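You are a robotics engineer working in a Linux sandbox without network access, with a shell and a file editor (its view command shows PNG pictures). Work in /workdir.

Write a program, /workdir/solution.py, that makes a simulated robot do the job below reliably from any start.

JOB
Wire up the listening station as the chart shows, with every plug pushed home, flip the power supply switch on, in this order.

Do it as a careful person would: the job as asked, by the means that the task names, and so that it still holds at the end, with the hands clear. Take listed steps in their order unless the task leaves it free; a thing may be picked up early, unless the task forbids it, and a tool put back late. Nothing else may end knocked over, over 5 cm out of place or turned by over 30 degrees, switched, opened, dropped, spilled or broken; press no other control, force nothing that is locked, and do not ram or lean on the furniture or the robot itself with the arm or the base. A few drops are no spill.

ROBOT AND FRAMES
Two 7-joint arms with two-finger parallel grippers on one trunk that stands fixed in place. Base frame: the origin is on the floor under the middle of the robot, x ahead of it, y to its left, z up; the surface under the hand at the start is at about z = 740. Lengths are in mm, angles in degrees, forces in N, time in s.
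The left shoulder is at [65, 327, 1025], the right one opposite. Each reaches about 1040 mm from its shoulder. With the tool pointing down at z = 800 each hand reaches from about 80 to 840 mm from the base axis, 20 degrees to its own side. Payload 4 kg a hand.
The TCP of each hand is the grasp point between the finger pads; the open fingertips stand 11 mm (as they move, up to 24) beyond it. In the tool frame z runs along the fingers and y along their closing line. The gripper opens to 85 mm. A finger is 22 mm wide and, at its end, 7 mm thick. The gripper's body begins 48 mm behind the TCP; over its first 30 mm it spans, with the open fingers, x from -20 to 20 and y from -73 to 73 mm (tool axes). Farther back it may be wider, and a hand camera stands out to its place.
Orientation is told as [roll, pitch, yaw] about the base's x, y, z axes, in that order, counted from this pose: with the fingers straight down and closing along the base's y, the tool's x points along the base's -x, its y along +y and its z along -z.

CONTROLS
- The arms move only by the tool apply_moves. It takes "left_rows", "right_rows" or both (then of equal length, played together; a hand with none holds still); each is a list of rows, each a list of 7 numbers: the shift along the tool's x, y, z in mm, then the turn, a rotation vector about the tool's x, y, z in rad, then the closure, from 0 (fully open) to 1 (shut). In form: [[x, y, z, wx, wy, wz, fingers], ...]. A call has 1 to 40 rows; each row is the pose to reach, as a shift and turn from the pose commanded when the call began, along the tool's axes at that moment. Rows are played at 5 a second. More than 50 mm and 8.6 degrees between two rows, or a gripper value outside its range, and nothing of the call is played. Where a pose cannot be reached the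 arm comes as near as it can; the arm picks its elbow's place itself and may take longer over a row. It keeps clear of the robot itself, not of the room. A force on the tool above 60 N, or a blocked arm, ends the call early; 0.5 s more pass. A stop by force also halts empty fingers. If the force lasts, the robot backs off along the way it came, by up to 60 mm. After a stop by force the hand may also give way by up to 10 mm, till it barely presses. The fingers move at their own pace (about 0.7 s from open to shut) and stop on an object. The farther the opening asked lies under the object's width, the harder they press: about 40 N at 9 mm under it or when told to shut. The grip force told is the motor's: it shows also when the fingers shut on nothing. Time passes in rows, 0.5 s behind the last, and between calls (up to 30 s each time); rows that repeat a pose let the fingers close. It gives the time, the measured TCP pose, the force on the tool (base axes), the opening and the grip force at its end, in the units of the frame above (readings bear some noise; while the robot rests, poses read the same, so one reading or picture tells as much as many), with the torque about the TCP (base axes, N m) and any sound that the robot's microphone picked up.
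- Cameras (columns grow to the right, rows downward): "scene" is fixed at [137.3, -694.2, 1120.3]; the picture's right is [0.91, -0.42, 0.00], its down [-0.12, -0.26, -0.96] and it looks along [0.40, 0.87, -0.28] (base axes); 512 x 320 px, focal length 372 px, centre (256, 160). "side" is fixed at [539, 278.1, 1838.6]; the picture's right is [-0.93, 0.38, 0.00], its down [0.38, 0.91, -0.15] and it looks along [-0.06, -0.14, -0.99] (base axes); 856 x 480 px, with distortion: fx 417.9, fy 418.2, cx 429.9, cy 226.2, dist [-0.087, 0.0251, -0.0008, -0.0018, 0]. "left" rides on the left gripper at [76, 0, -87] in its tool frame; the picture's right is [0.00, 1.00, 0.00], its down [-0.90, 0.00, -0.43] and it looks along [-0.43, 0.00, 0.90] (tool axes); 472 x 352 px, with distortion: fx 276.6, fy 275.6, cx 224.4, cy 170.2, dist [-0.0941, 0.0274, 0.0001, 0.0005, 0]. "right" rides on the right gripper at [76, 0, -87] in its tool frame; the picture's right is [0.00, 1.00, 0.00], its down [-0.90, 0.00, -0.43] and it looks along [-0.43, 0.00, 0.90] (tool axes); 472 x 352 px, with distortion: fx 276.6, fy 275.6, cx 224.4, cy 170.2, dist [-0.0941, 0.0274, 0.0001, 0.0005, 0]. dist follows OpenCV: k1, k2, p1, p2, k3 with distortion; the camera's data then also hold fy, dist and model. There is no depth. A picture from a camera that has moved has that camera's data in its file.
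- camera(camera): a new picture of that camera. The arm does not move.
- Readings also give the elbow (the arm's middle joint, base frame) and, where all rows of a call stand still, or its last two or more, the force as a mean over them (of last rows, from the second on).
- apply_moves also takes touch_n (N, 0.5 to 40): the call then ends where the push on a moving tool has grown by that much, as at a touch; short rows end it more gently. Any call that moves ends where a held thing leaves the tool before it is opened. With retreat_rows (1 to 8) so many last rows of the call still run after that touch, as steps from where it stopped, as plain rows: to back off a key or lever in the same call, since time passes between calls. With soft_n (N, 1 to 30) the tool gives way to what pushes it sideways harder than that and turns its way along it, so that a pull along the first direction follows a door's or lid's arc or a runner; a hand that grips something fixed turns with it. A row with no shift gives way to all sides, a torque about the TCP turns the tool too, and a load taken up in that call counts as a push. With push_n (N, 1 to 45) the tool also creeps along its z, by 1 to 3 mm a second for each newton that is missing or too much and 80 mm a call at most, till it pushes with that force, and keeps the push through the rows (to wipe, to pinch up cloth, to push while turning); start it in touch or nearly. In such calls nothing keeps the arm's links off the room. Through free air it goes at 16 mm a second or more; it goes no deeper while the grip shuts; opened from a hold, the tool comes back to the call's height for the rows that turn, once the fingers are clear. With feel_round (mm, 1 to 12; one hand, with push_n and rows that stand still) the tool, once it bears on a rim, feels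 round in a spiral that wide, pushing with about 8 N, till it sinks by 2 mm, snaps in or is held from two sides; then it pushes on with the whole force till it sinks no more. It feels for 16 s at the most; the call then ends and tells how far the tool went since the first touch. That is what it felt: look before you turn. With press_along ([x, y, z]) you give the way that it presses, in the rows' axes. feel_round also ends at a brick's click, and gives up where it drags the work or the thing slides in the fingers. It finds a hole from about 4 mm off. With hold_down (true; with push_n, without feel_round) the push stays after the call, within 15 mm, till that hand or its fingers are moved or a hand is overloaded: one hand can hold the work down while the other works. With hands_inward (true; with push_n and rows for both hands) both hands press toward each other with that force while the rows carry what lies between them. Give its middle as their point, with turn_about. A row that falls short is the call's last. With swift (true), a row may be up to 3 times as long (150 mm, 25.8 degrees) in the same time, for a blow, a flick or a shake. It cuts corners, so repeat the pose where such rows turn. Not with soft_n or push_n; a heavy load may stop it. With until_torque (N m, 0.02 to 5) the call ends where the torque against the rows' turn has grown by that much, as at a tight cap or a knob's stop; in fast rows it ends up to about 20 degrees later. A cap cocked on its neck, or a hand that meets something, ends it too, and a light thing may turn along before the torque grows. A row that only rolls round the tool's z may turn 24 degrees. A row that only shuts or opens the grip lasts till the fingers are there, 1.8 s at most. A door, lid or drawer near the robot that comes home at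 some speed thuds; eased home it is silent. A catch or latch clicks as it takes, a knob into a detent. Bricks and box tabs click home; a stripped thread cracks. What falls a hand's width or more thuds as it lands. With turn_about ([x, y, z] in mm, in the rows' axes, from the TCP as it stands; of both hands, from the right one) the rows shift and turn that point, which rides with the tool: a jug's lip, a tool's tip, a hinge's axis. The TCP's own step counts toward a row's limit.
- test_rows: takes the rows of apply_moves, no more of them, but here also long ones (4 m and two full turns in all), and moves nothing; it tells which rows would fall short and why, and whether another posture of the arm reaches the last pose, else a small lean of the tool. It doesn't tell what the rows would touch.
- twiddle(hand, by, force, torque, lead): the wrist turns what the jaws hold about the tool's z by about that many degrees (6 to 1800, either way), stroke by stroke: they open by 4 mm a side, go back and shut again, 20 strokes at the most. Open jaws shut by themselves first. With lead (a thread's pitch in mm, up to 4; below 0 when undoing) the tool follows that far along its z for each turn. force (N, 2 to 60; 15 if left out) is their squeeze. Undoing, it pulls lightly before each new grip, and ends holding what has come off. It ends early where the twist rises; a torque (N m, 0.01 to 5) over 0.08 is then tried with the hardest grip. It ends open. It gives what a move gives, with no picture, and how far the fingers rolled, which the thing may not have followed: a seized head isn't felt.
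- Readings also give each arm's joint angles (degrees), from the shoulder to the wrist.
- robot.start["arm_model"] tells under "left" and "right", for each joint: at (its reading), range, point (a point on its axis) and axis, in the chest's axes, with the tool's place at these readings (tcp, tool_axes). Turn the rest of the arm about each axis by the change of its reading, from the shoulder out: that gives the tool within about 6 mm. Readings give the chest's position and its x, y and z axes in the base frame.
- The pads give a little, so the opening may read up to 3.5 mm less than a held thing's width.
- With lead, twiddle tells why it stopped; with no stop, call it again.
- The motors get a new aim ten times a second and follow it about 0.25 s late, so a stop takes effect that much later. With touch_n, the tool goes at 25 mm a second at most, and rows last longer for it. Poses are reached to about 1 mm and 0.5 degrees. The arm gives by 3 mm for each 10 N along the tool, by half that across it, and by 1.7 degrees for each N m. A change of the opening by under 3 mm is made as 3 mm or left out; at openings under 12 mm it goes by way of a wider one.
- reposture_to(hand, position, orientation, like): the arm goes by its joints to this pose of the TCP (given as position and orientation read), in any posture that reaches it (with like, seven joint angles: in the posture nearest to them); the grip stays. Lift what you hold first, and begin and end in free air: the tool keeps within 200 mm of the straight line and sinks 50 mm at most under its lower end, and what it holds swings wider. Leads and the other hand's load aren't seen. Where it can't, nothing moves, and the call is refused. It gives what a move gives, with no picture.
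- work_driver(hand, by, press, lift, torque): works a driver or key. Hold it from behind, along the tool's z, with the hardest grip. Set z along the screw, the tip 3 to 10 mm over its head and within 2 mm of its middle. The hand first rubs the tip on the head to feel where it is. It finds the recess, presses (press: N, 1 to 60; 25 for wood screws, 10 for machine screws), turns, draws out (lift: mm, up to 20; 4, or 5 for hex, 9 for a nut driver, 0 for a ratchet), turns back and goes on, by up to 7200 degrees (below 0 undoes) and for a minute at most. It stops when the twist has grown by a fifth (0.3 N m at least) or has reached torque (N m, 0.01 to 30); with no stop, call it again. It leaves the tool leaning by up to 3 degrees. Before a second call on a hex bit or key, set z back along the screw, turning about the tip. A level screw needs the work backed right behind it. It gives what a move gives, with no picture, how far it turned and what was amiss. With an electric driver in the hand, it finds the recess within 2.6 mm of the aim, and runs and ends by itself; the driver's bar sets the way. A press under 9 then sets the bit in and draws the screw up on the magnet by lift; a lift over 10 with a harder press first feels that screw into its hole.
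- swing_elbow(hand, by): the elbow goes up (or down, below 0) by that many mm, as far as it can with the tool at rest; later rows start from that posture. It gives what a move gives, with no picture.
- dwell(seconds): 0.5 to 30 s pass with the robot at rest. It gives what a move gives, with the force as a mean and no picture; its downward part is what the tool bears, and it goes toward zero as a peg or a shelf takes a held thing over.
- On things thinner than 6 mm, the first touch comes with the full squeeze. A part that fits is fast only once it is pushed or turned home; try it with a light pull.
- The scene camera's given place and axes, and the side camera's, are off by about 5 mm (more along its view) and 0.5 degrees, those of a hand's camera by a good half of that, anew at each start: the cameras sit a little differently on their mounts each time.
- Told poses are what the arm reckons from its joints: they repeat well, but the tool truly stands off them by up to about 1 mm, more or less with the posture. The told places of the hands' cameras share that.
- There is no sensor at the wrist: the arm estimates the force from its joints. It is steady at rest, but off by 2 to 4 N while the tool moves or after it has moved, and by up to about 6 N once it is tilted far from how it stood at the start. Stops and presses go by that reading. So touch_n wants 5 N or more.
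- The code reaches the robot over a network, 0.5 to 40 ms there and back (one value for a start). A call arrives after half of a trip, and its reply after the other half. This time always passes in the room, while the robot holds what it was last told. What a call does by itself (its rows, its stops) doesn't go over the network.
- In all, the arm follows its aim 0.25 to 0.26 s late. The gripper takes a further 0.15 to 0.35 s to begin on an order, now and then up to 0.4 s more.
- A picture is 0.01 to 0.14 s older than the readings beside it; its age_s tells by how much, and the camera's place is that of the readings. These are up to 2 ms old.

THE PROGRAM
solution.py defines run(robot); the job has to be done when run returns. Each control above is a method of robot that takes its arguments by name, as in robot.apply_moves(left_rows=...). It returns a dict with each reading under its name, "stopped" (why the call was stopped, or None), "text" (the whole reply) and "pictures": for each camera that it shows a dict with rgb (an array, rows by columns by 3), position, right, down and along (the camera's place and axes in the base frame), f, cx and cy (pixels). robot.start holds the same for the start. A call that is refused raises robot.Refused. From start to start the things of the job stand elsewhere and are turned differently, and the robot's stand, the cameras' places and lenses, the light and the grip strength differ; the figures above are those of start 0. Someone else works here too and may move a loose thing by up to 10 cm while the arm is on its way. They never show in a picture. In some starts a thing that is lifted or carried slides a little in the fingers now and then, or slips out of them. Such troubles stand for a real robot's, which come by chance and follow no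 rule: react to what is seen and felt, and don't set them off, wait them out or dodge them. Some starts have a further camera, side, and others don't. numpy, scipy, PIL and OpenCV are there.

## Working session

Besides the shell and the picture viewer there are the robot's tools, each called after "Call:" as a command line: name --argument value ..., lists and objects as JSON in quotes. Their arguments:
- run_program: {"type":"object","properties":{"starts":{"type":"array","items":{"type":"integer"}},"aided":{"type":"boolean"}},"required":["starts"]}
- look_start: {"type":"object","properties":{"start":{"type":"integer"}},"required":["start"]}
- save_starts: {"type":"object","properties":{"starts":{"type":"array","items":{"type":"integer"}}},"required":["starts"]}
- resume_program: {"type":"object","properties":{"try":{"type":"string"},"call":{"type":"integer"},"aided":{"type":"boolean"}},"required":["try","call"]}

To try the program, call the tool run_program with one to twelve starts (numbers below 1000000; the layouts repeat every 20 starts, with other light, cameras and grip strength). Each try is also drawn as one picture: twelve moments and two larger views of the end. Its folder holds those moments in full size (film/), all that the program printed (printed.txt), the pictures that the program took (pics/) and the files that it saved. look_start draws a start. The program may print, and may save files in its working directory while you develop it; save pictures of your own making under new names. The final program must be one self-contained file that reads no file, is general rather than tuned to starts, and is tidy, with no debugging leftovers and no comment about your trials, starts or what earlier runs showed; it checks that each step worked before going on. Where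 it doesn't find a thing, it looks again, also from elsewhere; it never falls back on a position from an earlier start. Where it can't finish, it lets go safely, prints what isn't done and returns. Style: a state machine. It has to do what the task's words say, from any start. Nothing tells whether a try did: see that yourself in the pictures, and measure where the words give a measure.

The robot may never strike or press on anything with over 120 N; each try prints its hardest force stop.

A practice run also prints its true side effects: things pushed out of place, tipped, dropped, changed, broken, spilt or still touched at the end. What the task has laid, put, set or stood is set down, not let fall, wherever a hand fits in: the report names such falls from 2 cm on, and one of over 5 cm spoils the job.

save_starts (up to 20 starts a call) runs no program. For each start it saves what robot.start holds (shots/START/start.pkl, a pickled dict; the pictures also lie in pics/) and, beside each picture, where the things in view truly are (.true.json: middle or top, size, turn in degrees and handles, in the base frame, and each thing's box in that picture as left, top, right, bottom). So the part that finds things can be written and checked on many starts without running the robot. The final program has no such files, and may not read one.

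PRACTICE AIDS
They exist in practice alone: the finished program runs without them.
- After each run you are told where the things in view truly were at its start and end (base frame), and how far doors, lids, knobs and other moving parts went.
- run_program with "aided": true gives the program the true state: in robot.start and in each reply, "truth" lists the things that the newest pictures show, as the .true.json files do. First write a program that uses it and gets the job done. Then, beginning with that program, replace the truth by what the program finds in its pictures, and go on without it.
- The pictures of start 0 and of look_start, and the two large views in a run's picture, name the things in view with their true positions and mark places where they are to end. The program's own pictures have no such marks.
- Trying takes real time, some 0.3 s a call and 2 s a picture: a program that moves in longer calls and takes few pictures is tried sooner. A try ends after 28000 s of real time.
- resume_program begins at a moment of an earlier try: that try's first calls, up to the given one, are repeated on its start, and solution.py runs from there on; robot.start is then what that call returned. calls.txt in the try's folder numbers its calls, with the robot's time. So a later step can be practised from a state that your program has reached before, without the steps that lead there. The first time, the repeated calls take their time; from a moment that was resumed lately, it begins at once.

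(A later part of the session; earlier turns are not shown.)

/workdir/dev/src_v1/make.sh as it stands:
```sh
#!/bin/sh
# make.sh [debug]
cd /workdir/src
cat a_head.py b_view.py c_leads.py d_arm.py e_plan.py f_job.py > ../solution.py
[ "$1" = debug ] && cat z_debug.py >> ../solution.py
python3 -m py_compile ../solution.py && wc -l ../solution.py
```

```bash
cd /workdir; ls; ls src dev runs | head -120; wc -l src/*.py; cat src/make.sh
```

```text
__pycache__
dev
pics
runs
shots
solution.py
src
start0
dev:
ba.py
base.py
callno.py
cam.py
edge.py
kin.py
m.png
m1.png
m2.png
m_right_a.png
m_scene_a.png
m_scene_b.png
m_side_a.png
mont.py
naive.py
old_solution.py
orth.py
pm.py
pstat.py
rl.py
src_v1
src_v2
svs.py
t1.py
t10.py
t11.py
t12.py
t13.py
t14.py
t15.py
t16.py
t17.py
t18.py
t19.py
t2.py
t20.py
t21.py
t22.py
t23.py
t3.py
t4.py
t5.py
t6.py
t7.py
t8.py
t9.py
tplan.py
tsurvey.py
x_switch.py

runs:
002_start0
003_start0
004_start0
005_start8
006_start0
006_start2
006_start9
007_start15
008_start1
008_start4
008_start6
009_start10
009_start11
009_start12
009_start13
009_start14
009_start15
009_start17
009_start18
009_start3
009_start5
009_start7
009_start8
010_start0
011_start0
012_start12
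012_start15
012_start5
013_start5
014_start21
014_start26
014_start27
014_start35
015_start27
016_start22
016_start23
016_start24
016_start28
016_start29
016_start30
016_start36
016_start39
017_start31
017_start33
017_start34
017_start37
017_start38
017_start42
017_start47
017_start59
018_start42
019_start10016
019_start1013
019_start2002
019_start3009
019_start4001
019_start5010
019_start6004
019_start7014
019_start8008
019_start9006
020_start1013
021_start4001
022_start1013
023_start6004
024_start6004
025_start11013
025_start12002
  127 src/a_head.py
  206 src/b_view.py
  291 src/c_leads.py
  145 src/d_arm.py
  164 src/e_plan.py
  502 src/f_job.py
   29 src/z_collect.py
   77 src/z_debug.py
 1541 total
#!/bin/sh
# make.sh [debug [sv.pkl [extra.py]]]
cd /workdir/src
cat a_head.py b_view.py c_leads.py d_arm.py e_plan.py f_job.py > ../solution.py
if [ "$1" = debug ]; then
  echo "_RESUME=None" >> ../solution.py
  [ -n "$2" ] && python3 -c "
import pickle,sys
D=pickle.load(open('/workdir/'+sys.argv[1],'rb'))
print('_RESUME=',repr(dict(fits=[(p['mount'].tolist(),p['station'].tolist()) for p in D['P']],used=D['used'],home=D.get('home',D['used']),n=D['call']-2)))" "$2" >> ../solution.py
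  cat z_debug.py >> ../solution.py
  [ -n "$3" ] && cat "/workdir/$3" >> ../solution.py
fi
python3 -m py_compile ../solution.py && wc -l ../solution.py
```

```bash
cd /workdir; cat src/a_head.py src/b_view.py
```

```text
"""Wire up the listening station as its chart shows, then switch the power supply on.

Everything is worked out in the station's frame: the origin lies on the table under the
middle of the supply's front, x runs into the devices, y to the left and z up. Lengths are
in mm, angles in degrees. A pose is [x, y, z, roll, pitch, yaw].

Leads that are lifted out from under each other interlock. So a lead is only plugged in
once its loop will cover no loose lead; leads that are in the way are first put aside.
A lead travels in hops, one plug at a time, so that its other plug is never dragged.
"""
import heapq
import itertools
from collections import Counter
from dataclasses import dataclass, field
from functools import cached_property, lru_cache

import cv2
import numpy as np
from scipy import ndimage
from scipy.optimize import least_squares
from scipy.spatial.distance import cdist
from scipy.spatial.transform import Rotation

# ---------------------------------------------------------------------------- the station

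TABLE_HEIGHT = 740.0
TABLE_FRONT, TABLE_LEFT, TABLE_RIGHT = -275.0, 258.0, -930.0
SOCKET_HEIGHT = 30.0
SWITCH = np.array([42.0, 0.0, 64.0])

# Front parts of the devices: y from, y to, height, colour as a ratio to the table's green.
DEVICES = {
    "supply": (-59, 59, 62, (0.72, 0.51, 0.68)),
    "screen": (-222, -94, 56, (2.13, 1.48, 1.83)),
    "computer": (-458, -245, 57, (1.06, 0.89, 1.35)),
    "receiver": (-592, -483, 61, (1.00, 0.76, 0.73)),
    "speaker": (-705, -622, 120, (1.06, 0.59, 0.64)),
}
MONITOR = (35, -232, -84, 175)   # its front, y from, y to, height

# Sockets: y, kind of hole, brightness of the panel round it.
SOCKETS = {
    "supply out A": (26.2, "power", 0.25),
    "supply out B": (-26.2, "power", 0.25),
    "screen power": (-129.5, "power", 1.0),
    "screen video": (-185.5, "video", 1.0),
    "computer power": (-268.8, "power", 0.55),
    "computer video": (-311.0, "video", 0.55),
    "computer net": (-355.0, "net", 0.55),
    "computer mic": (-396.6, "jack", 0.55),
    "computer sound": (-436.3, "jack", 0.55),
    "receiver net": (-514.4, "net", 0.55),
    "receiver phones": (-562.4, "jack", 0.55),
    "speaker in": (-664.6, "jack", 0.25),
}
# Holes: half width, half height, round or not.
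HOLES = {"power": (3.2, 3.2, True), "jack": (2.2, 2.2, True),
         "video": (7.5, 2.75, False), "net": (6.5, 4.6, False)}

# The chart: each lead's left and right socket.
CHART = {
    "yellow": ("supply out A", "screen power"),
    "red": ("supply out B", "computer power"),
    "grey": ("screen video", "computer video"),
    "blue": ("computer net", "receiver net"),
    "white": ("computer sound", "speaker in"),
}


@dataclass(frozen=True)
class PlugKind:
    width: float
    height: float
    tip: float        # length of the part that enters the socket
    hue: float        # direction of its tint against the table
    tint: float       # strength of that tint
    light: float      # how much lighter than the table it is, for each unit of tint


PLUGS = {
    "yellow": PlugKind(12, 12, 10, -43, 1.25, 0.42),
    "red": PlugKind(12, 12, 10, 4, 1.45, -0.30),
    "grey": PlugKind(21, 11, 9, 37, 0.52, 0.15),
    "blue": PlugKind(15, 13, 13, 92, 0.88, -0.18),
    "white": PlugKind(11, 11, 14, 32, 0.78, 0.80),
}
BODY, BOOT = 28.0, 10.0   # lengths of a plug's body and of the sleeve behind it
CABLE_LENGTH = (360, 480)  # least and most that a cable measures in a picture

# ------------------------------------------------------------------------------ the robot

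TOOL_DOWN = np.diag([-1.0, 1.0, -1.0])
WORK_POSTURE = [-61, 30, -90, 97, -150, -83, -36]   # elbow out, wrist free to turn both ways
POSTURE_PLACES = [(430, 330, 1080), (400, 480, 1080), (470, 400, 1120), (370, 380, 1130)]
FULL_OPENING = 85.0
FINGER_WIDTH = 22.0
FINGERTIP = 24.0          # beyond the TCP, with the fingers nearly shut
WRIST = 310.0             # behind the TCP
STRETCH = (250.0, 718.0)  # how near and how far the wrist can be from the shoulder
YAW_LIMIT = 112.0


def rotation(angles):
    return Rotation.from_euler("xyz", angles, degrees=True).as_matrix()


def tool_axes(pose):
    return rotation(pose[3:]) @ TOOL_DOWN


def heading(yaw):
    return np.array([np.cos(np.radians(yaw)), np.sin(np.radians(yaw))])


def wrap(angle):
    return (angle + 180.0) % 360.0 - 180.0


def shifted(pose, x=0.0, y=0.0, z=0.0):
    return np.asarray(pose, float) + [x, y, z, 0, 0, 0]


def grid(xs, ys, zs):
    """All points of these coordinates; single values give no axis."""
    return np.stack(np.meshgrid(xs, ys, zs, indexing="ij"), -1).squeeze().astype(float)


# --------------------------------------------------------------------------------- seeing

class View:
    """A hand camera's picture, with the camera's place in the station's frame."""

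    def __init__(self, picture, mount, station):
        self.picture = picture
        u, _, v = np.linalg.svd([picture["right"], picture["down"], picture["along"]])
        axes = u @ v
        turn = rotation([0, 0, station[3]])
        self.position = (picture["position"] + mount[:3] @ axes - station[:3]) @ turn
        self.axes = Rotation.from_rotvec(np.radians(mount[3:])).as_matrix() @ axes @ turn

    @cached_property
    def rgb(self):
        return self.picture["rgb"].astype(np.float32)

    def project(self, points):
        picture = self.picture
        local = (np.asarray(points, float) - self.position) @ self.axes.T
        depth = np.maximum(local[..., 2], 1.0)
        x, y = (np.clip(local[..., i] / depth, -1.5, 1.5) for i in (0, 1))
        k1, k2, p1, p2, k3 = picture.get("dist", np.zeros(5))
        r2 = x * x + y * y
        gain = 1 + r2 * (k1 + r2 * (k2 + r2 * k3))
        u = x * gain + 2 * p1 * x * y + p2 * (r2 + 2 * x * x)
        v = y * gain + 2 * p2 * x * y + p1 * (r2 + 2 * y * y)
        return np.stack([picture["f"] * u + picture["cx"],
                         picture.get("fy", picture["f"]) * v + picture["cy"]], -1)

    def shows(self, point, margin=12):
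        u, v = self.project(point)
        rows, columns = self.rgb.shape[:2]
        return margin < u < columns - margin and margin < v < rows - margin

    def sample(self, points, image=None, outside=0.0):
        """The picture (or an image derived from it) at a 2-D array of points."""
        pixels = self.project(points).astype(np.float32)
        return cv2.remap(self.rgb if image is None else image, pixels[..., 0], pixels[..., 1],
                         cv2.INTER_LINEAR, borderValue=(outside,) * 3)

    @cached_property
    def ratio(self):
        """The picture divided by the table's colour, which cancels light and colour cast."""
        rgb = cv2.blur(self.rgb, (3, 3)) + 4
        chroma = np.log(rgb[..., ::2] / rgb[..., 1:2])
        green = (chroma.max(-1) < -0.08) & (chroma.sum(-1) < -0.35) & (rgb[..., 1] > 50)
        if green.sum() < 500:
            return np.zeros_like(self.rgb)
        green &= np.abs(chroma - np.median(chroma[green], 0)).max(-1) < 0.07
        weight = cv2.erode(green.astype(np.float32), np.ones((3, 3)))[..., None]
        table = np.concatenate([self.rgb * weight, weight], -1)
        small = cv2.GaussianBlur(cv2.resize(table, None, fx=0.125, fy=0.125,
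                                            interpolation=cv2.INTER_AREA), (0, 0), 3)
        small += 0.01 * np.append(np.median(self.rgb[green], 0), 1).astype(np.float32)
        return self.rgb / cv2.resize(small[..., :3] / small[..., 3:], self.rgb.shape[1::-1])

    @cached_property
    def tints(self):
        """Images from 0 to 1: how far each pixel shows each lead's colour, and the table's."""
        a, light, b = np.moveaxis(against_table(cv2.GaussianBlur(self.ratio, (0, 0), 0.5)), -1, 0)
        strength, hue = np.hypot(a, b), np.degrees(np.arctan2(b, a))
        near = np.ones((3, 3))
        white = np.clip((cv2.dilate(light, near) / (cv2.dilate(strength, near) + 0.01) - 0.42)
                        / 0.16, 0, 1)
        tints = {colour: np.minimum(strength / kind.tint, 1)
                 * np.exp(-(wrap(hue - kind.hue) / 21) ** 4) for colour, kind in PLUGS.items()}
        tints["white"] *= white
        tints["grey"] *= 1 - white
        blends = strength / np.interp(hue, [-43, 4, 32], [1.25, 1.45, 0.7]).astype(np.float32)
        tints["table"] = 1 - np.minimum(np.maximum(sum(tints.values()), blends), 1)
        return tints


def against_table(ratio):
    """Red tint, lightness and blue tint. The tints are zero on the table, even in shadow."""
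    return ratio - np.stack([ratio[..., 1], np.ones_like(ratio[..., 1]), ratio[..., 1]], -1)


def station_patches():
    """Points on the devices' tops and on the table before them, with their colours."""
    patches = [(grid([-22, -13, -4], np.arange(-720, 80, 16), 0), (1, 1, 1))]
    for low, high, top, colour in DEVICES.values():
        patches.append((grid([4, 13, 22], np.linspace(low + 4, high - 4, 12), top), colour))
        patches.append((grid(0, np.linspace(low + 4, high - 4, 12), [4, 10]), None))
    patches.append((SWITCH + grid([-8, -3, 3, 8], [-5, -2, 2, 5], 0), (2.15, 0.78, 0.95)))
    return patches


def find_station(pictures):
    """The station's rough place [x, y, z, yaw] by its colours, and how well they match."""
    views = [View(picture, np.zeros(6), np.zeros(4)) for picture in pictures]
    logs = [np.log(cv2.blur(view.ratio, (3, 3)) + 0.02) for view in views]
    layers = []
    for points, colour in station_patches():
        images = []
        for log in logs:
            gap = log - np.log(np.add(colour or (1, 1, 1), 0.02)).astype(np.float32)
            light = gap.mean(-1)
            like = np.exp(-((gap - light[..., None]) ** 2).sum(-1) / 0.025 - light ** 2 / 0.25)
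            images.append(like if colour else 1 - like)
        layers.append((points.reshape(-1, 3), images))

    def best(xs, ys, yaws):
        origins = grid(xs, ys, TABLE_HEIGHT).reshape(-1, 1, 3)
        results = []
        for yaw in yaws:
            score = 0
            for points, images in layers:
                placed = origins + points @ rotation([0, 0, yaw]).T
                score = score + np.max([view.sample(placed, image)
                                        for view, image in zip(views, images)], 0).sum(1)
            results.append((score.max(), *origins[score.argmax(), 0], yaw))
        return max(results)

    _, x, y, _, yaw = best(np.arange(380, 860, 12), np.arange(-50, 700, 15), range(-12, 13, 3))
    near = np.arange(-18, 19, 2)
    score, *station = best(x + near, y + near, yaw + np.arange(-3, 3.1, 0.5))
    return np.array(station), score / sum(len(points) for points, _ in layers)


def socket_place(name):
    return np.array([0.0, SOCKETS[name][0], SOCKET_HEIGHT])


def find_socket(view, name, radius):
    """Where the picture shows that socket, within a radius of its place; else None."""
    pitch = 0.25
    _, kind, panel = SOCKETS[name]
    half_width, half_height, is_round = HOLES[kind]
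    place = socket_place(name)
    if not view.shows(place) or np.linalg.norm(place - view.position) > 300:
        return None

    def patch(margin):
        spans = (int((half + margin) / pitch) for half in (half_width, half_height))
        return grid(0, *(np.arange(-n, n + 1) * pitch for n in spans))

    y, z = np.abs(patch(3))[..., 1], np.abs(patch(3))[..., 2]
    edge = np.hypot(y, z) - half_width if is_round else np.maximum(y - half_width, z - half_height)
    model = np.select([edge < 0, edge < 0.8], [0.15, 0.8], panel).astype(np.float32)
    match = cv2.matchTemplate(view.sample(place + patch(3 + radius)).mean(-1),
                              cv2.GaussianBlur(model, (0, 0), 0.45 / pitch), cv2.TM_CCOEFF_NORMED)
    peak = np.array(np.unravel_index(match.argmax(), match.shape))
    last = np.array(match.shape) - 1
    if match.max() < 0.72 or (peak == 0).any() or (peak == last).any():
        return None
    return place + np.append(0, (peak - last / 2) * pitch)


def find_jaws(pictures):
    """The middle between the open fingers, and its pixel, by their mirrored edges.

    The fingers keep their place in a hand's pictures, while all else averages out.
    """
    view, tool = View(pictures[0], np.zeros(6), np.zeros(4)), pictures[0]["tool"]
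    ys = np.arange(-280, 281) * 0.25
    face = tool[:3] + grid(FINGER_WIDTH / 2, ys, np.arange(-15, 10)) @ tool_axes(tool).T
    mean = np.mean([np.log(picture["rgb"].mean(-1) + 5) for picture in pictures], 0)
    edges = ndimage.gaussian_filter(view.sample(face, mean.astype(np.float32)), 2, order=(1, 0))
    edges = np.tanh(edges / 0.02) * (np.abs(ys) > 30)[:, None]
    mirrored = -sum(np.convolve(column, column) for column in edges.T)
    offset = (mirrored[len(ys) - 65:len(ys) + 64].argmax() - 64) * 0.125
    middle, seen = (tool[:3] + tool_axes(tool) @ [FINGER_WIDTH / 2, y, 0] for y in (0, offset))
    return middle, view.project(seen)


def calibrate(pictures, station):
    """Fit the station's place and the cameras' mounts to the sockets and the fingers.

    Gives a mount and a place of the station for each hand; the places may differ a little,
    which takes up the arms' own errors. Gives None if too few sockets were seen.
    """
    def unpack(guess):
        return [(own[:6], guess[:4] + np.append(own[6:], 0)) for own in guess[4:].reshape(2, 9)]

    def errors(guess):
        hands = unpack(guess)
        return np.concatenate([View(picture, *hands[hand]).project(places) - pixels
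                               for hand, picture, places, pixels in sightings]).ravel()

    def misfit(guess):
        doubt = np.tile(np.repeat([3.0, 0.3, 0.7], 3), 2)
        sideways = [(View(own[0], mount, np.zeros(4)).project(middle) - pixel)[0]
                    for own, (mount, _), (middle, pixel) in zip(pictures, unpack(guess), jaws)]
        return np.concatenate([errors(guess) / 0.5, np.divide(sideways, 0.1), guess[4:] / doubt,
                               [(guess[2] - TABLE_HEIGHT) / 3]])

    jaws = [find_jaws(own) for own in pictures]
    fit = np.concatenate([station, np.zeros(18)])
    for radius in (14, 6, 3):
        sightings = []
        for hand, placement in enumerate(unpack(fit)):
            for picture in pictures[hand]:
                view = View(picture, *placement)
                found = {name: find_socket(view, name, radius) for name in SOCKETS}
                names = [name for name in found if found[name] is not None]
                if names:
                    sightings.append((hand, picture, [socket_place(name) for name in names],
                                      view.project([found[name] for name in names])))
        if min(sum(seen[0] == hand for seen in sightings) for hand in (0, 1)) < 4:
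            return None
        fit = least_squares(misfit, fit, loss="soft_l1").x
    return unpack(fit) if np.median(np.abs(errors(fit))) < 0.7 else None
```

```bash
cd /workdir; cat src/c_leads.py
```

```text
@dataclass
class Plug:
    """A plug by the middle of its body and the way its tip points."""
    colour: str
    place: np.ndarray
    yaw: float
    score: float = 0.0
    socket: str = None
    trailing: float = 0.0   # for a piece of cable: the length from it to the plug

    @property
    def y(self):
        return self.place[1]

    def point(self, along, across=0.0):
        return (self.place + np.multiply.outer(along, heading(self.yaw))
                + np.multiply.outer(across, heading(self.yaw + 90)))


def seated_plug(colour, socket):
    return Plug(colour, np.array([-BODY / 2, SOCKETS[socket][0]]), 0.0, socket=socket)


def at_height(points, z):
    return np.concatenate([points, np.full(np.shape(points)[:-1] + (1,), float(z))], -1)


def plug_patch(pitch, margin):
    """Coordinates along and across a plug that cover it and its surroundings."""
    reach = int(margin / pitch)
    return np.meshgrid(*(np.arange(-int(size / pitch) - reach, int(size / pitch) + reach + 1) * pitch
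                         for size in (36, 17)), indexing="ij")


@lru_cache
def plug_model(colour, pitch):
    """Weights that are positive on a plug seen from above and negative round it."""
    kind = PLUGS[colour]
    along, across = plug_patch(pitch, 0)
    across = np.abs(across)
    body = (np.abs(along) <= BODY / 2) & (across <= kind.width / 2)
    tail = (along < 0) & (across <= np.where(along > -BODY / 2 - BOOT, 3.3, 1.5))
    tip = (along > BODY / 2) & (along <= BODY / 2 + kind.tip + 1) & (across <= kind.width / 3)
    inside = body | tail | (tip & (colour == "grey"))
    band = (ndimage.distance_transform_edt(~(body | tail | tip)) * pitch <= 5.5) & (along > -28)
    band |= (along > 0) & (across <= 4)
    band &= ~(body | tail | tip)
    return (inside / inside.sum() - band / band.sum()).astype(np.float32) / 2


def fit_plug(view, colour, place, yaws, margin, pitch):
    """The best match of that plug on the table near a place, with one of these yaws."""
    evidence = view.tints[colour] - view.tints["table"]
    along, across = plug_patch(pitch, margin)
    best = None
    for yaw in yaws:
        guess = Plug(colour, place, yaw)
        points = at_height(guess.point(along, across), 7.5)
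        match = cv2.matchTemplate(view.sample(points, evidence), plug_model(colour, pitch),
                                  cv2.TM_CCORR)
        match = cv2.GaussianBlur(match, (0, 0), 0.6 / pitch)
        if best is None or match.max() > best.score:
            peak = np.unravel_index(match.argmax(), match.shape)
            offset = (peak - (np.array(match.shape) - 1) / 2) * pitch
            best = Plug(colour, guess.point(*offset), wrap(yaw), float(match.max()))
    return best


def cuts(starts, ends, cable):
    """Whether the straight line from each start to its end cuts a cable."""
    def is_left(tail, head, point):
        way, gap = head - tail, point - tail
        return way[..., 0] * gap[..., 1] > way[..., 1] * gap[..., 0]

    line, piece = (starts[..., None, :], ends[..., None, :]), (cable[:-1], cable[1:])
    return ((is_left(*line, piece[0]) != is_left(*line, piece[1]))
            & (is_left(*piece, line[0]) != is_left(*piece, line[1]))).any(-1)


def between(pair, crossings):
    return [crossing for crossing in crossings if set(crossing[:2]) == set(pair)]


class Survey:
    """The leads as they lie, from one picture of each hand; used sockets may hold a plug.

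    plugs holds each lead's plugs, the left one first, cables the course of each lead that
    isn't plugged in at both ends, and crossings (over, under, place) where these cross.
    """

    XS = np.arange(TABLE_FRONT - 20, -7, 2.0)
    YS = np.arange(TABLE_RIGHT, TABLE_LEFT + 4, 2.0)
    corner = np.array([XS[0], YS[0]])

    def __init__(self, views, used, earlier=()):
        self.views = views
        self.seam = (views[0].position[1] + views[1].position[1]) / 2
        self.maps = {name: self.mosaic(name) for name in PLUGS}
        self.maps["lead"] = np.minimum(sum(self.maps.values()), 1)
        self.plugs, self.cables = {}, {}
        for colour, sockets in CHART.items():
            seated = [seated_plug(colour, socket) for socket in sockets if socket in used]
            self.plugs[colour] = [plug for plug in seated if self.shows_seated(plug)]
            if len(self.plugs[colour]) < 2:
                self.follow_lead(colour)
        self.crossings = [crossing for pair in itertools.combinations(self.cables, 2)
                          for crossing in self.find_crossings(pair, between(pair, earlier))]

    def view_of(self, place):
        return self.views[0 if place[1] > self.seam else 1]

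    def mosaic(self, name):
        points = grid(self.XS, self.YS, 3)
        left, right = (view.sample(points, view.tints[name]) for view in self.views)
        return np.maximum(left * (self.YS > self.seam - 10), right * (self.YS < self.seam + 10))

    def cell(self, points):
        index = np.rint((points - self.corner) / 2).astype(int)
        return (np.clip(index[..., 0], 0, len(self.XS) - 1),
                np.clip(index[..., 1], 0, len(self.YS) - 1))

    def apparent(self, plug, along=0.0):
        """Where on the map a point of a plug shows; a seated one stands above the table."""
        point = plug.point(along)
        if plug.socket is None:
            return point
        eye = self.view_of(point).position
        return eye[:2] + (point - eye[:2]) * (eye[2] - 3) / (eye[2] - SOCKET_HEIGHT)

    def shows_seated(self, plug):
        view = self.view_of(plug.place)
        body = plug.point(*np.meshgrid(np.arange(-12, 3), np.arange(-3, 4)))
        return view.sample(at_height(body, SOCKET_HEIGHT + 3), view.tints[plug.colour]).mean() > 0.45

    def find_loose(self, colour):
        """All that might be a loose plug of that colour, the likeliest first."""
        thick = cv2.blur(self.maps[colour], (5, 5))
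        thick[(self.XS < TABLE_FRONT + 4) | (self.XS > -18)] = 0
        fits = []
        while len(fits) < 8 and thick.max() > 0.35:
            i, j = np.unravel_index(thick.argmax(), thick.shape)
            thick[max(i - 8, 0):i + 9, max(j - 8, 0):j + 9] = 0
            place = np.array([self.XS[i], self.YS[j]])
            view = self.view_of(place)
            plug = fit_plug(view, colour, place, range(0, 360, 15), 14, 1.5)
            fits.append(fit_plug(view, colour, plug.place, plug.yaw + np.arange(-9, 10, 3), 3, 1.0))
        found = []
        for plug in sorted(fits, key=lambda plug: -plug.score):
            taken = [self.apparent(other, along) for other in self.plugs[colour] + found
                     for along in (-30, -15, 0)]
            if plug.score > 0.3 and all(np.linalg.norm(plug.place - spot) > 15 for spot in taken):
                found.append(plug)
        return found

    def follow_lead(self, colour):
        """Settle on a lead's two plugs. Of doubtful ones, take that which the cable leads to."""
        ends = self.plugs[colour] + self.find_loose(colour)
        if len(ends) < 2:
            return
        first = ends[0]
        others = [plug for plug in ends[1:] if plug.score > 0.55] or ends[1:]
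        second, (_, cable) = max(zip(others, self.trace(first, others)),
                                 key=lambda option: option[0].score - 0.02 * option[1][0])
        is_left = first.socket == CHART[colour][0] if first.socket else first.y > second.y
        order = 1 if is_left else -1
        self.plugs[colour], self.cables[colour] = [first, second][::order], cable[::order]

    def trace(self, start, ends):
        """For each end the best smooth way there, of a cable's length, along the lead's colour.

        A beam of ways grows step by step. Each result is a cost and points 2 mm apart.
        """
        step, bends = 6.0, np.array([0, -6, 6, -13, 13, -24, 24])
        likeness = np.maximum(cv2.GaussianBlur(self.maps[start.colour], (0, 0), 0.7) / 0.75,
                              0.3 * self.maps["lead"])
        likeness[self.XS < TABLE_FRONT + 2] = 0.6
        goals = np.array([self.apparent(end, -BODY / 2 - BOOT) for end in ends])
        points = self.apparent(start, -BODY / 2 - BOOT)[None]
        yaws, costs = np.array([start.yaw + 180.0]), np.zeros(1)
        history, arrivals = [], []
        for length in np.arange(step, CABLE_LENGTH[1], step):
            parents, turns = np.repeat(np.arange(len(yaws)), len(bends)), np.tile(bends, len(yaws))
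            yaws = yaws[parents] + turns
            points = points[parents] + step * heading(yaws).T
            seen = ndimage.map_coordinates(likeness, ((points - self.corner) / 2).T, order=1,
                                           mode="nearest")
            costs = costs[parents] + 1 - np.minimum(seen, 1) + (turns / 40) ** 2
            gaps = cdist(points, goals)
            order = np.argsort(costs + np.maximum(gaps.min(1) + length - CABLE_LENGTH[1], 0))
            bins = np.column_stack([points // 4, yaws % 360 // 20]) @ [18000, 18, 1]
            kept = order[np.sort(np.unique(bins[order], return_index=True)[1])[:2500]]
            points, yaws, costs = points[kept], yaws[kept], costs[kept]
            history.append((points, parents[kept]))
            if length > CABLE_LENGTH[0]:
                askew = wrap(yaws[:, None] - [end.yaw for end in ends])
                totals = costs[:, None] + gaps[kept] / 2 + np.abs(askew) / 20
                arrivals.append(zip(totals.min(0), [len(history)] * len(ends), totals.argmin(0)))
        body = np.linspace(BODY / 2, -BODY / 2 - BOOT, 7)
        for end, options in zip(ends, zip(*arrivals)):
            cost, count, index = min(options)
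            way = list(end.point(body))
            for points, parents in history[count - 1::-1]:
                way.append(points[index])
                index = parents[index]
            way = np.vstack([start.point(body), way[::-1]])
            yield cost, ndimage.zoom(way, (3, 1), order=1)

    def find_crossings(self, pair, earlier):
        """Where two leads cross. On the table's rim colours tell little: they lie as before."""
        first, second = (self.cables[colour] for colour in pair)
        for place in first[:-1][cuts(first[:-1], first[1:], second)]:
            if place[0] > TABLE_FRONT + 4:
                shows = [self.least_share(*order, place) for order in (pair, pair[::-1])]
                yield *(pair if shows[0] > shows[1] else pair[::-1]), place
            elif earlier:
                yield *min(earlier, key=lambda known: np.linalg.norm(known[2] - place))[:2], place

    def least_share(self, colour, other, place):
        """How much of a lead's colour is left, against the other's, as it passes a crossing."""
        cable = self.cables[colour]
        here = cdist(cable, [place])[:, 0] < 7
        way = np.gradient(cable, axis=0)[here]
        normal = way[:, ::-1] * [1, -1] / (np.linalg.norm(way, axis=1, keepdims=True) + 1e-6)
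        points = cable[here, None] + normal[:, None] * np.linspace(-2, 2, 5)[:, None]
        colours = np.array([np.multiply(kind.tint, [heading(kind.hue)[0], 0.4 * kind.light,
                                                    heading(kind.hue)[1]])
                            for kind in (PLUGS[colour], PLUGS[other])])
        view = self.view_of(place)
        seen = against_table(view.sample(at_height(points, 3), view.ratio)) * [1, 0.4, 1]
        own, foreign = (seen @ np.linalg.pinv(colours)).max(1).T
        return (own / (np.abs(own) + np.maximum(foreign, 0.3))).min()

    def is_hemmed_in(self, plug):
        """Whether another plug lies where a finger would come down beside a loose one."""
        fingers = beside(plug, PLUGS[plug.colour].width).reshape(-1, 2)
        return any(cdist(fingers, other.point(np.arange(-18, 15, 4))).min()
                   < PLUGS[other.colour].width / 2 - 1
                   for other in itertools.chain(*self.plugs.values())
                   if other is not plug and not other.socket)

    def cable_pieces(self, plug):
        """Pieces of the cable behind a plug, told as plugs that point to it; free ones first."""
        cable = self.cables[plug.colour][::1 if plug is self.plugs[plug.colour][0] else -1]
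        ahead = -np.gradient(ndimage.gaussian_filter1d(cable, 3, axis=0), axis=0)
        yaws = np.degrees(np.arctan2(ahead[:, 1], ahead[:, 0]))
        pieces = [Plug(plug.colour, cable[k], yaws[k], trailing=2.0 * k - 20)
                  for k in range(40, 100, 4) if cable[k, 0] > TABLE_FRONT + 10]
        jaws = np.meshgrid(np.arange(-16, 13), np.arange(-19, 20))
        clutter = 3 * self.maps["lead"] - 2 * self.maps[plug.colour]
        return sorted(pieces, key=lambda piece: piece.trailing / 3
                      + clutter[self.cell(piece.point(*jaws))].sum())

    def span(self, colour):
        """The stretch of y that a lead takes up."""
        ys = [plug.y + side for plug in self.plugs[colour] for side in (-22, 22)]
        ys += list(self.cables[colour][:, 1])
        return round(min(ys)), round(max(ys))

    def clearance(self, moving):
        """A map of the distance to the nearest thing, leaving out the plug that is to move."""
        taken = self.maps["lead"] > 0.3
        along, across = np.meshgrid(np.arange(-45, 32), np.arange(-17, 18))
        taken[self.cell(moving.point(along, across))] = False
        raised = np.meshgrid(np.arange(-90, 14), np.arange(-8, 9))   # a plug could slip under it
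        for plug in itertools.chain(*self.plugs.values()):
            if plug.socket and plug is not moving:
                taken[self.cell(plug.point(*raised))] = True
        taken[self.XS < TABLE_FRONT] = taken[:, self.YS > TABLE_LEFT] = taken[:, 0] = True
        return 2 * ndimage.distance_transform_edt(~taken)


def beside(plug, width):
    """Points at which the fingers come down on both sides of a thing that wide."""
    sides = width / 2 + np.arange(5, 16)
    return plug.point(*np.meshgrid(np.arange(-14, 11), np.concatenate([sides, -sides])))


def is_covered(view, plug):
    """Whether a lead of a clearly different colour runs across a plug."""
    points = at_height(plug.point(*np.meshgrid(np.arange(-26, 15), np.arange(-2, 3))), 9)
    foreign = sum(view.tints[colour] for colour, kind in PLUGS.items()
                  if abs(kind.hue - PLUGS[plug.colour].hue) > 15)
    return (view.sample(points, foreign - view.tints[plug.colour]) > 0.45).sum() > 10


def is_crowded(view, plug):
    """Whether something lies where the fingers come down beside a plug."""
    points = at_height(beside(plug, PLUGS[plug.colour].width), 3)
    return (view.sample(points, view.tints["table"]) < 0.5).sum() > 10
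```

```bash
cd /workdir; cat src/d_arm.py src/e_plan.py
```

```text
# --------------------------------------------------------------------------------- moving

def hits_device(pose):
    """Whether the gripper or its camera would come too near a device at this pose."""
    outline = np.vstack([grid([-11, 11], [-26, 26], FINGERTIP).reshape(-1, 3),
                         grid([-15, 15], [-50, 50], -20).reshape(-1, 3),
                         grid([-20, 20], [-66, 0, 66], -48).reshape(-1, 3),
                         grid([-38, 38, 100], [-45, 45], -90).reshape(-1, 3)])
    x, y, z = (pose[:3] + outline @ tool_axes(pose).T).T
    boxes = [(0, low, high, top) for low, high, top, _ in DEVICES.values()] + [MONITOR]
    return any(((x > front - 2) & (y > low - 15) & (y < high + 15) & (z < top + 8)).any()
               for front, low, high, top in boxes)


class Arm:
    """One arm with its hand camera. Each keeps its own fit of the station's place."""

    def __init__(self, rig, name):
        self.rig, self.name = rig, name
        self.side = 1 if name == "left" else -1
        self.mount = np.zeros(6)
        self.station = np.zeros(4)
        self.opening_asked = FULL_OPENING

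    def reading(self, key):
        return self.rig.reply[f"{self.name}_{key}"]

    def from_base(self, pose):
        position = (np.asarray(pose[:3]) - self.station[:3]) @ rotation([0, 0, self.station[3]])
        return np.concatenate([position, np.subtract(pose[3:], [0, 0, self.station[3]])])

    @property
    def base_pose(self):
        return np.concatenate([self.reading("position"), self.reading("orientation")])

    @property
    def pose(self):
        return self.from_base(self.base_pose)

    @property
    def force(self):
        force = self.rig.reply.get(f"{self.name}_mean force", self.reading("wrist_force"))
        return force @ rotation([0, 0, self.station[3]])

    @property
    def is_flipped(self):
        """Whether the wrist has turned over, which leaves it little room to turn."""
        return self.reading("joint angles")[5] * WORK_POSTURE[5] < 0

    def rows(self, poses):
        """These poses as rows, counted from where the tool stands."""
        start = self.pose
        axes = tool_axes(start)
        return [[*((pose[:3] - start[:3]) @ axes).tolist(),
                 *Rotation.from_matrix(axes.T @ tool_axes(pose)).as_rotvec().tolist(),
                 1 - self.opening_asked / FULL_OPENING] for pose in poses]

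    def stretch(self, pose):
        """How far the wrist is from the shoulder with the tool at this pose."""
        wrist = pose[:3] - WRIST * tool_axes(pose)[:, 2]
        return np.linalg.norm(wrist - self.from_base([60, 330 * self.side, 1025, 0, 0, 0])[:3])

    def parking_pose(self):
        return self.from_base([400, 480 * self.side, 1080, 0, 0, 0])

    def reaches(self, pose):
        return STRETCH[0] < self.stretch(pose) < STRETCH[1] and not hits_device(pose)

    def can_follow(self, *path):
        reply = self.rig.call("test_rows", **{f"{self.name}_rows": self.rows(np.array(path))})
        return "fall short" not in reply["text"]

    def move(self, *path, **options):
        return self.rig.move({self: path}, **options)

    def nudge(self, x=0.0, y=0.0, z=0.0, **options):
        """Shift the commanded pose, whether or not the tool is free to follow."""
        return self.move(shifted(self.pose, x, y, z), **options)

    def place(self, pose, tolerance=0.6):
        """Go to a pose nearby and take out what the move leaves of its way."""
        for _ in range(3):
            if np.abs(pose - self.pose).max() < tolerance or not self.move(pose, step=10, settle=1):
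                break

    def take_posture(self):
        """Get into the working posture, wherever a way leads. Tells whether that was done."""
        for x, y, z in POSTURE_PLACES:
            try:
                self.rig.reply = self.rig.call("reposture_to", hand=self.name, like=WORK_POSTURE,
                                               position=[x, y * self.side, z], orientation=[0, 0, 0])
            except self.rig.robot.Refused:
                continue
            if not self.is_flipped:
                return True
        return False

    def grip(self, opening):
        self.opening_asked = opening
        self.nudge(settle=1)
        return self.reading("opening")

    def picture(self):
        picture = self.rig.call("camera", camera=self.name)["pictures"][self.name]
        return dict(picture, tool=self.base_pose)

    def look(self):
        return View(self.picture(), self.mount, self.station)


class Rig:
    """The robot with its two arms and its latest readings."""

    def __init__(self, robot):
        self.robot, self.reply = robot, robot.start
        self.arms = [Arm(self, "left"), Arm(self, "right")]
        self.sounds = ""

    def call(self, control, **arguments):
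        reply = getattr(self.robot, control)(**arguments)
        self.sounds += f" {reply.get('heard', '')}"
        return reply

    def heard(self, sound):
        """Whether that sound has come since it was last asked for."""
        came, self.sounds = sound in self.sounds, self.sounds.replace(sound, "").strip()
        return came

    def move(self, paths, step=45.0, settle=0, **options):
        """Take the arms through their poses, in step. Tells whether nothing stopped them."""
        corners = np.array([[arm.pose, *path] for arm, path in paths.items()], float)
        poses = []
        for start, end in zip(corners.swapaxes(0, 1), corners.swapaxes(0, 1)[1:]):
            shift, turn = (np.linalg.norm(part, axis=1).max() for part in np.hsplit(end - start, 2))
            poses += list(np.linspace(start, end, int(max(shift / step, turn / 7.5)) + 2)[1:])
        poses = np.array(poses + poses[-1:] * settle)
        for first in range(0, len(poses), 40):
            rows = {f"{arm.name}_rows": arm.rows(poses[first:first + 40, k])
                    for k, arm in enumerate(paths)}
            self.reply = self.call("apply_moves", **rows, **options)
            if self.reply["stopped"]:
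                return False
        return True


# ------------------------------------------------------------------------------- planning

PLUG_GAP = (65.0, 300.0)   # least and most y between a lead's plugs while it travels
SLOT = 62                  # half the width of a lead that has been put aside
LAG = 60                   # how far its loop stays behind on the way there
NEAR_ENOUGH = 25.0         # a plug this near to its place aside stays where it is


def next_hop(ys, goals, pending):
    """Which of the pending plugs (0 is the left one) hops next, and to what y."""
    low, high = PLUG_GAP
    reach = [min(max(goals[0], ys[1] + low), ys[1] + high),
             min(max(goals[1], ys[0] - high), ys[0] - low)]
    k = max(pending, key=lambda k: (abs(reach[k] - goals[k]) < 15, abs(reach[k] - ys[k])))
    return k, goals[k] if abs(reach[k] - goals[k]) < 15 else reach[k]


@lru_cache(maxsize=None)
def count_hops(ys, goals, tolerance):
    ys, count = list(ys), 0
    pending = [k for k in (0, 1) if abs(ys[k] - goals[k]) >= tolerance]
    while pending and count < 12:
        k, ys[k] = next_hop(ys, goals, pending)
        pending = [other for other in pending if other != k or ys[k] != goals[k]]
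        count += 1
    return count


def socket_ys(colour):
    return tuple(SOCKETS[socket][0] for socket in CHART[colour])


def slot_ys(slot):
    return slot + 36, slot - 36


def slot_span(slot, ys):
    """The stretch of y that a lead will take up in a slot, coming from these ys."""
    lag = min(max(sum(ys) // 2 - slot, -LAG), LAG)
    return slot - SLOT + min(lag, 0), slot + SLOT + max(lag, 0)


def overlap(first, second):
    return min(first[1], second[1]) - max(first[0], second[0])


def plan_moves(leads, covers):
    """The cheapest series of (colour, slot) that wires everything; no slot means plugging in.

    leads gives each loose lead as (its plugs' ys, its span, how often it was put aside),
    covers the pairs (upper, lower) of leads that lie on each other.
    """
    def moves(state, covers):
        for colour, (ys, span, asides) in state:
            others = tuple(entry for entry in state if entry[0] != colour)
            spans = [lead[1] for _, lead in others]
            buried = 14 * any(lower == colour for _, lower in covers)
            left = frozenset(pair for pair in covers if colour not in pair)

            def cost(goals, tolerance, zone):
                way = (min(span[0], zone[0]) + 40, max(span[1], zone[1]) - 40)
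                return (buried + count_hops(ys, goals, tolerance)
                        + sum(0.5 for other in spans if overlap(way, other) > 0)
                        + sum(min(overlap(zone, other) / 2, 20) for other in spans
                              if overlap(zone, other) > 0))

            goals = socket_ys(colour)
            yield cost(goals, 0, (goals[1] - 15, goals[0] + 15)), (colour, None), others, left
            if asides >= 2:
                continue
            ends = [TABLE_RIGHT + 15 + SLOT, TABLE_LEFT - 5 - SLOT]
            beside = [y for low, high in spans for room in (SLOT + 5, SLOT + LAG + 5)
                      for y in (low - room, high + room)]
            for slot in {10 * round(y / 10) for y in ends + beside if ends[0] <= y <= ends[1]}:
                zone = slot_span(slot, ys)
                if all(overlap(zone, other) <= 0 for other in spans) \
                        and count_hops(ys, slot_ys(slot), NEAR_ENOUGH):
                    placed = tuple(sorted(others + ((colour, (slot_ys(slot), zone, asides + 1)),)))
                    yield cost(slot_ys(slot), NEAR_ENOUGH, zone), (colour, slot), placed, left

    def still_needed(state):
        blocked = sum(any(overlap(socket_ys(colour)[::-1], lead[1]) > -15
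                          for other, lead in state if other != colour) for colour, _ in state)
        return blocked + sum(count_hops(lead[0], socket_ys(colour), 0) for colour, lead in state)

    beam, best = [(0, 0, (), tuple(sorted(leads.items())), frozenset(covers))], (np.inf, ())
    while beam:
        reached = {}
        for _, spent, steps, state, lying in beam:
            for price, step, after, left in moves(state, lying):
                if not after:
                    best = min(best, (spent + price, steps + (step,)), key=lambda plan: plan[0])
                elif spent + price < reached.get((after, left), (np.inf,))[0]:
                    reached[after, left] = (spent + price, steps + (step,))
        ranked = [(spent + still_needed(key[0]), spent, steps, *key)
                  for key, (spent, steps) in reached.items()]
        beam = heapq.nsmallest(200, (entry for entry in ranked if entry[0] < best[0] + 2),
                               key=lambda entry: entry[0])
    return best[1]


def find_clasp(survey):
    """For two leads hooked round each other: the plug to lift across, and a test of where to.

    That plug's cable first runs over the other lead and then under it. Once it lies on the
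    far side of that first crossing, the other lead is simply on top.
    """
    options = []
    for (colour, other), end in itertools.product(itertools.permutations(survey.cables, 2), (0, 1)):
        plug, cable = survey.plugs[colour][end], survey.cables[colour][::-1 if end else 1]
        loop, order = survey.cables[other], []
        for k, over in sorted((cdist(cable, [place]).argmin(), over)
                              for over, _, place in between((colour, other), survey.crossings)):
            undone = order and order[-1][1] == over   # two of a kind in a row hook nothing
            order = order[:-1] if undone else order + [(k, over)]
        if len(order) > 1 and order[0][1] == colour and not plug.socket:
            bight = cable[order[0][0]:order[1][0] + 1]
            options.append((order[0][0], plug, bight[cdist(bight, loop).min(1).argmax()], loop))
    if not options:
        return None
    _, plug, anchor, loop = min(options, key=lambda option: option[0])
    return plug, lambda spots: ~cuts(anchor, spots, loop)


def hold_pose(plug, tilt, turn=0.0, gap=1.5, along=-2.0):
    """The tool's pose when it holds that plug with its fingertips a gap above its underside."""
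    under = SOCKET_HEIGHT - PLUGS[plug.colour].height / 2 if plug.socket else 0.0
    pose = np.array([*plug.point(along), under + gap + 11 * abs(np.sin(np.radians(tilt))),
                     0, tilt, plug.yaw + turn])
    return shifted(pose, *(-FINGERTIP * tool_axes(pose)[:, 2]))


def viewing_pose(arm, place, yaw):
    """A pose that the arm reaches and from which its camera looks down on that place."""
    for pitch in (5, -5, -15, -25):
        sin, cos = np.sin(np.radians(pitch)), np.cos(np.radians(pitch))
        ahead = (150 + 76 * sin + 87 * cos) * np.tan(np.radians(13 - pitch)) - 76 * cos + 87 * sin
        pose = np.array([*(place - ahead * heading(yaw)), 150, 0, pitch, yaw])
        if arm.reaches(pose):
            break
    return pose


def free_spots(survey, plug, wish, yaws, allowed=None):
    """Places to set a plug down, the best first: near the wish, clear of everything else."""
    clearance = survey.clearance(plug)
    spots = grid(np.arange(-220, -55, 8), wish[1] + np.arange(-400, 401, 8), yaws).reshape(-1, 3)
    side = PLUGS[plug.colour].width / 2 + 12
    along, across = np.array([(s, 0) for s in range(-40, 30, 8)]
                             + [(s, t) for s in (-13, -2, 9) for t in np.linspace(-side, side, 5)]).T
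    ahead, left = heading(spots[:, 2]).T[:, None], heading(spots[:, 2] + 90).T[:, None]
    outline = spots[:, None, :2] + along[:, None] * ahead + across[:, None] * left
    room = clearance[survey.cell(outline)].min(1)
    cost = (np.abs(spots[:, 1] - wish[1]) + 0.5 * np.abs(spots[:, 0] - wish[0])
            + 0.6 * np.abs(spots[:, 2]) + 2 * np.maximum(20 - room, 0) + 25 * np.maximum(9 - room, 0))
    if allowed:
        cost += 400 * ~allowed(spots[:, :2])
    for other in survey.plugs[plug.colour]:
        if other is not plug:
            apart = np.linalg.norm(outline[:, 2] - other.point(-BODY / 2 - BOOT), axis=1)
            cost += 6 * np.maximum(apart + plug.trailing - PLUG_GAP[1] - 25, 0)
    return [Plug(plug.colour, spots[k, :2], spots[k, 2]) for k in np.argsort(cost)[:1500]]
```

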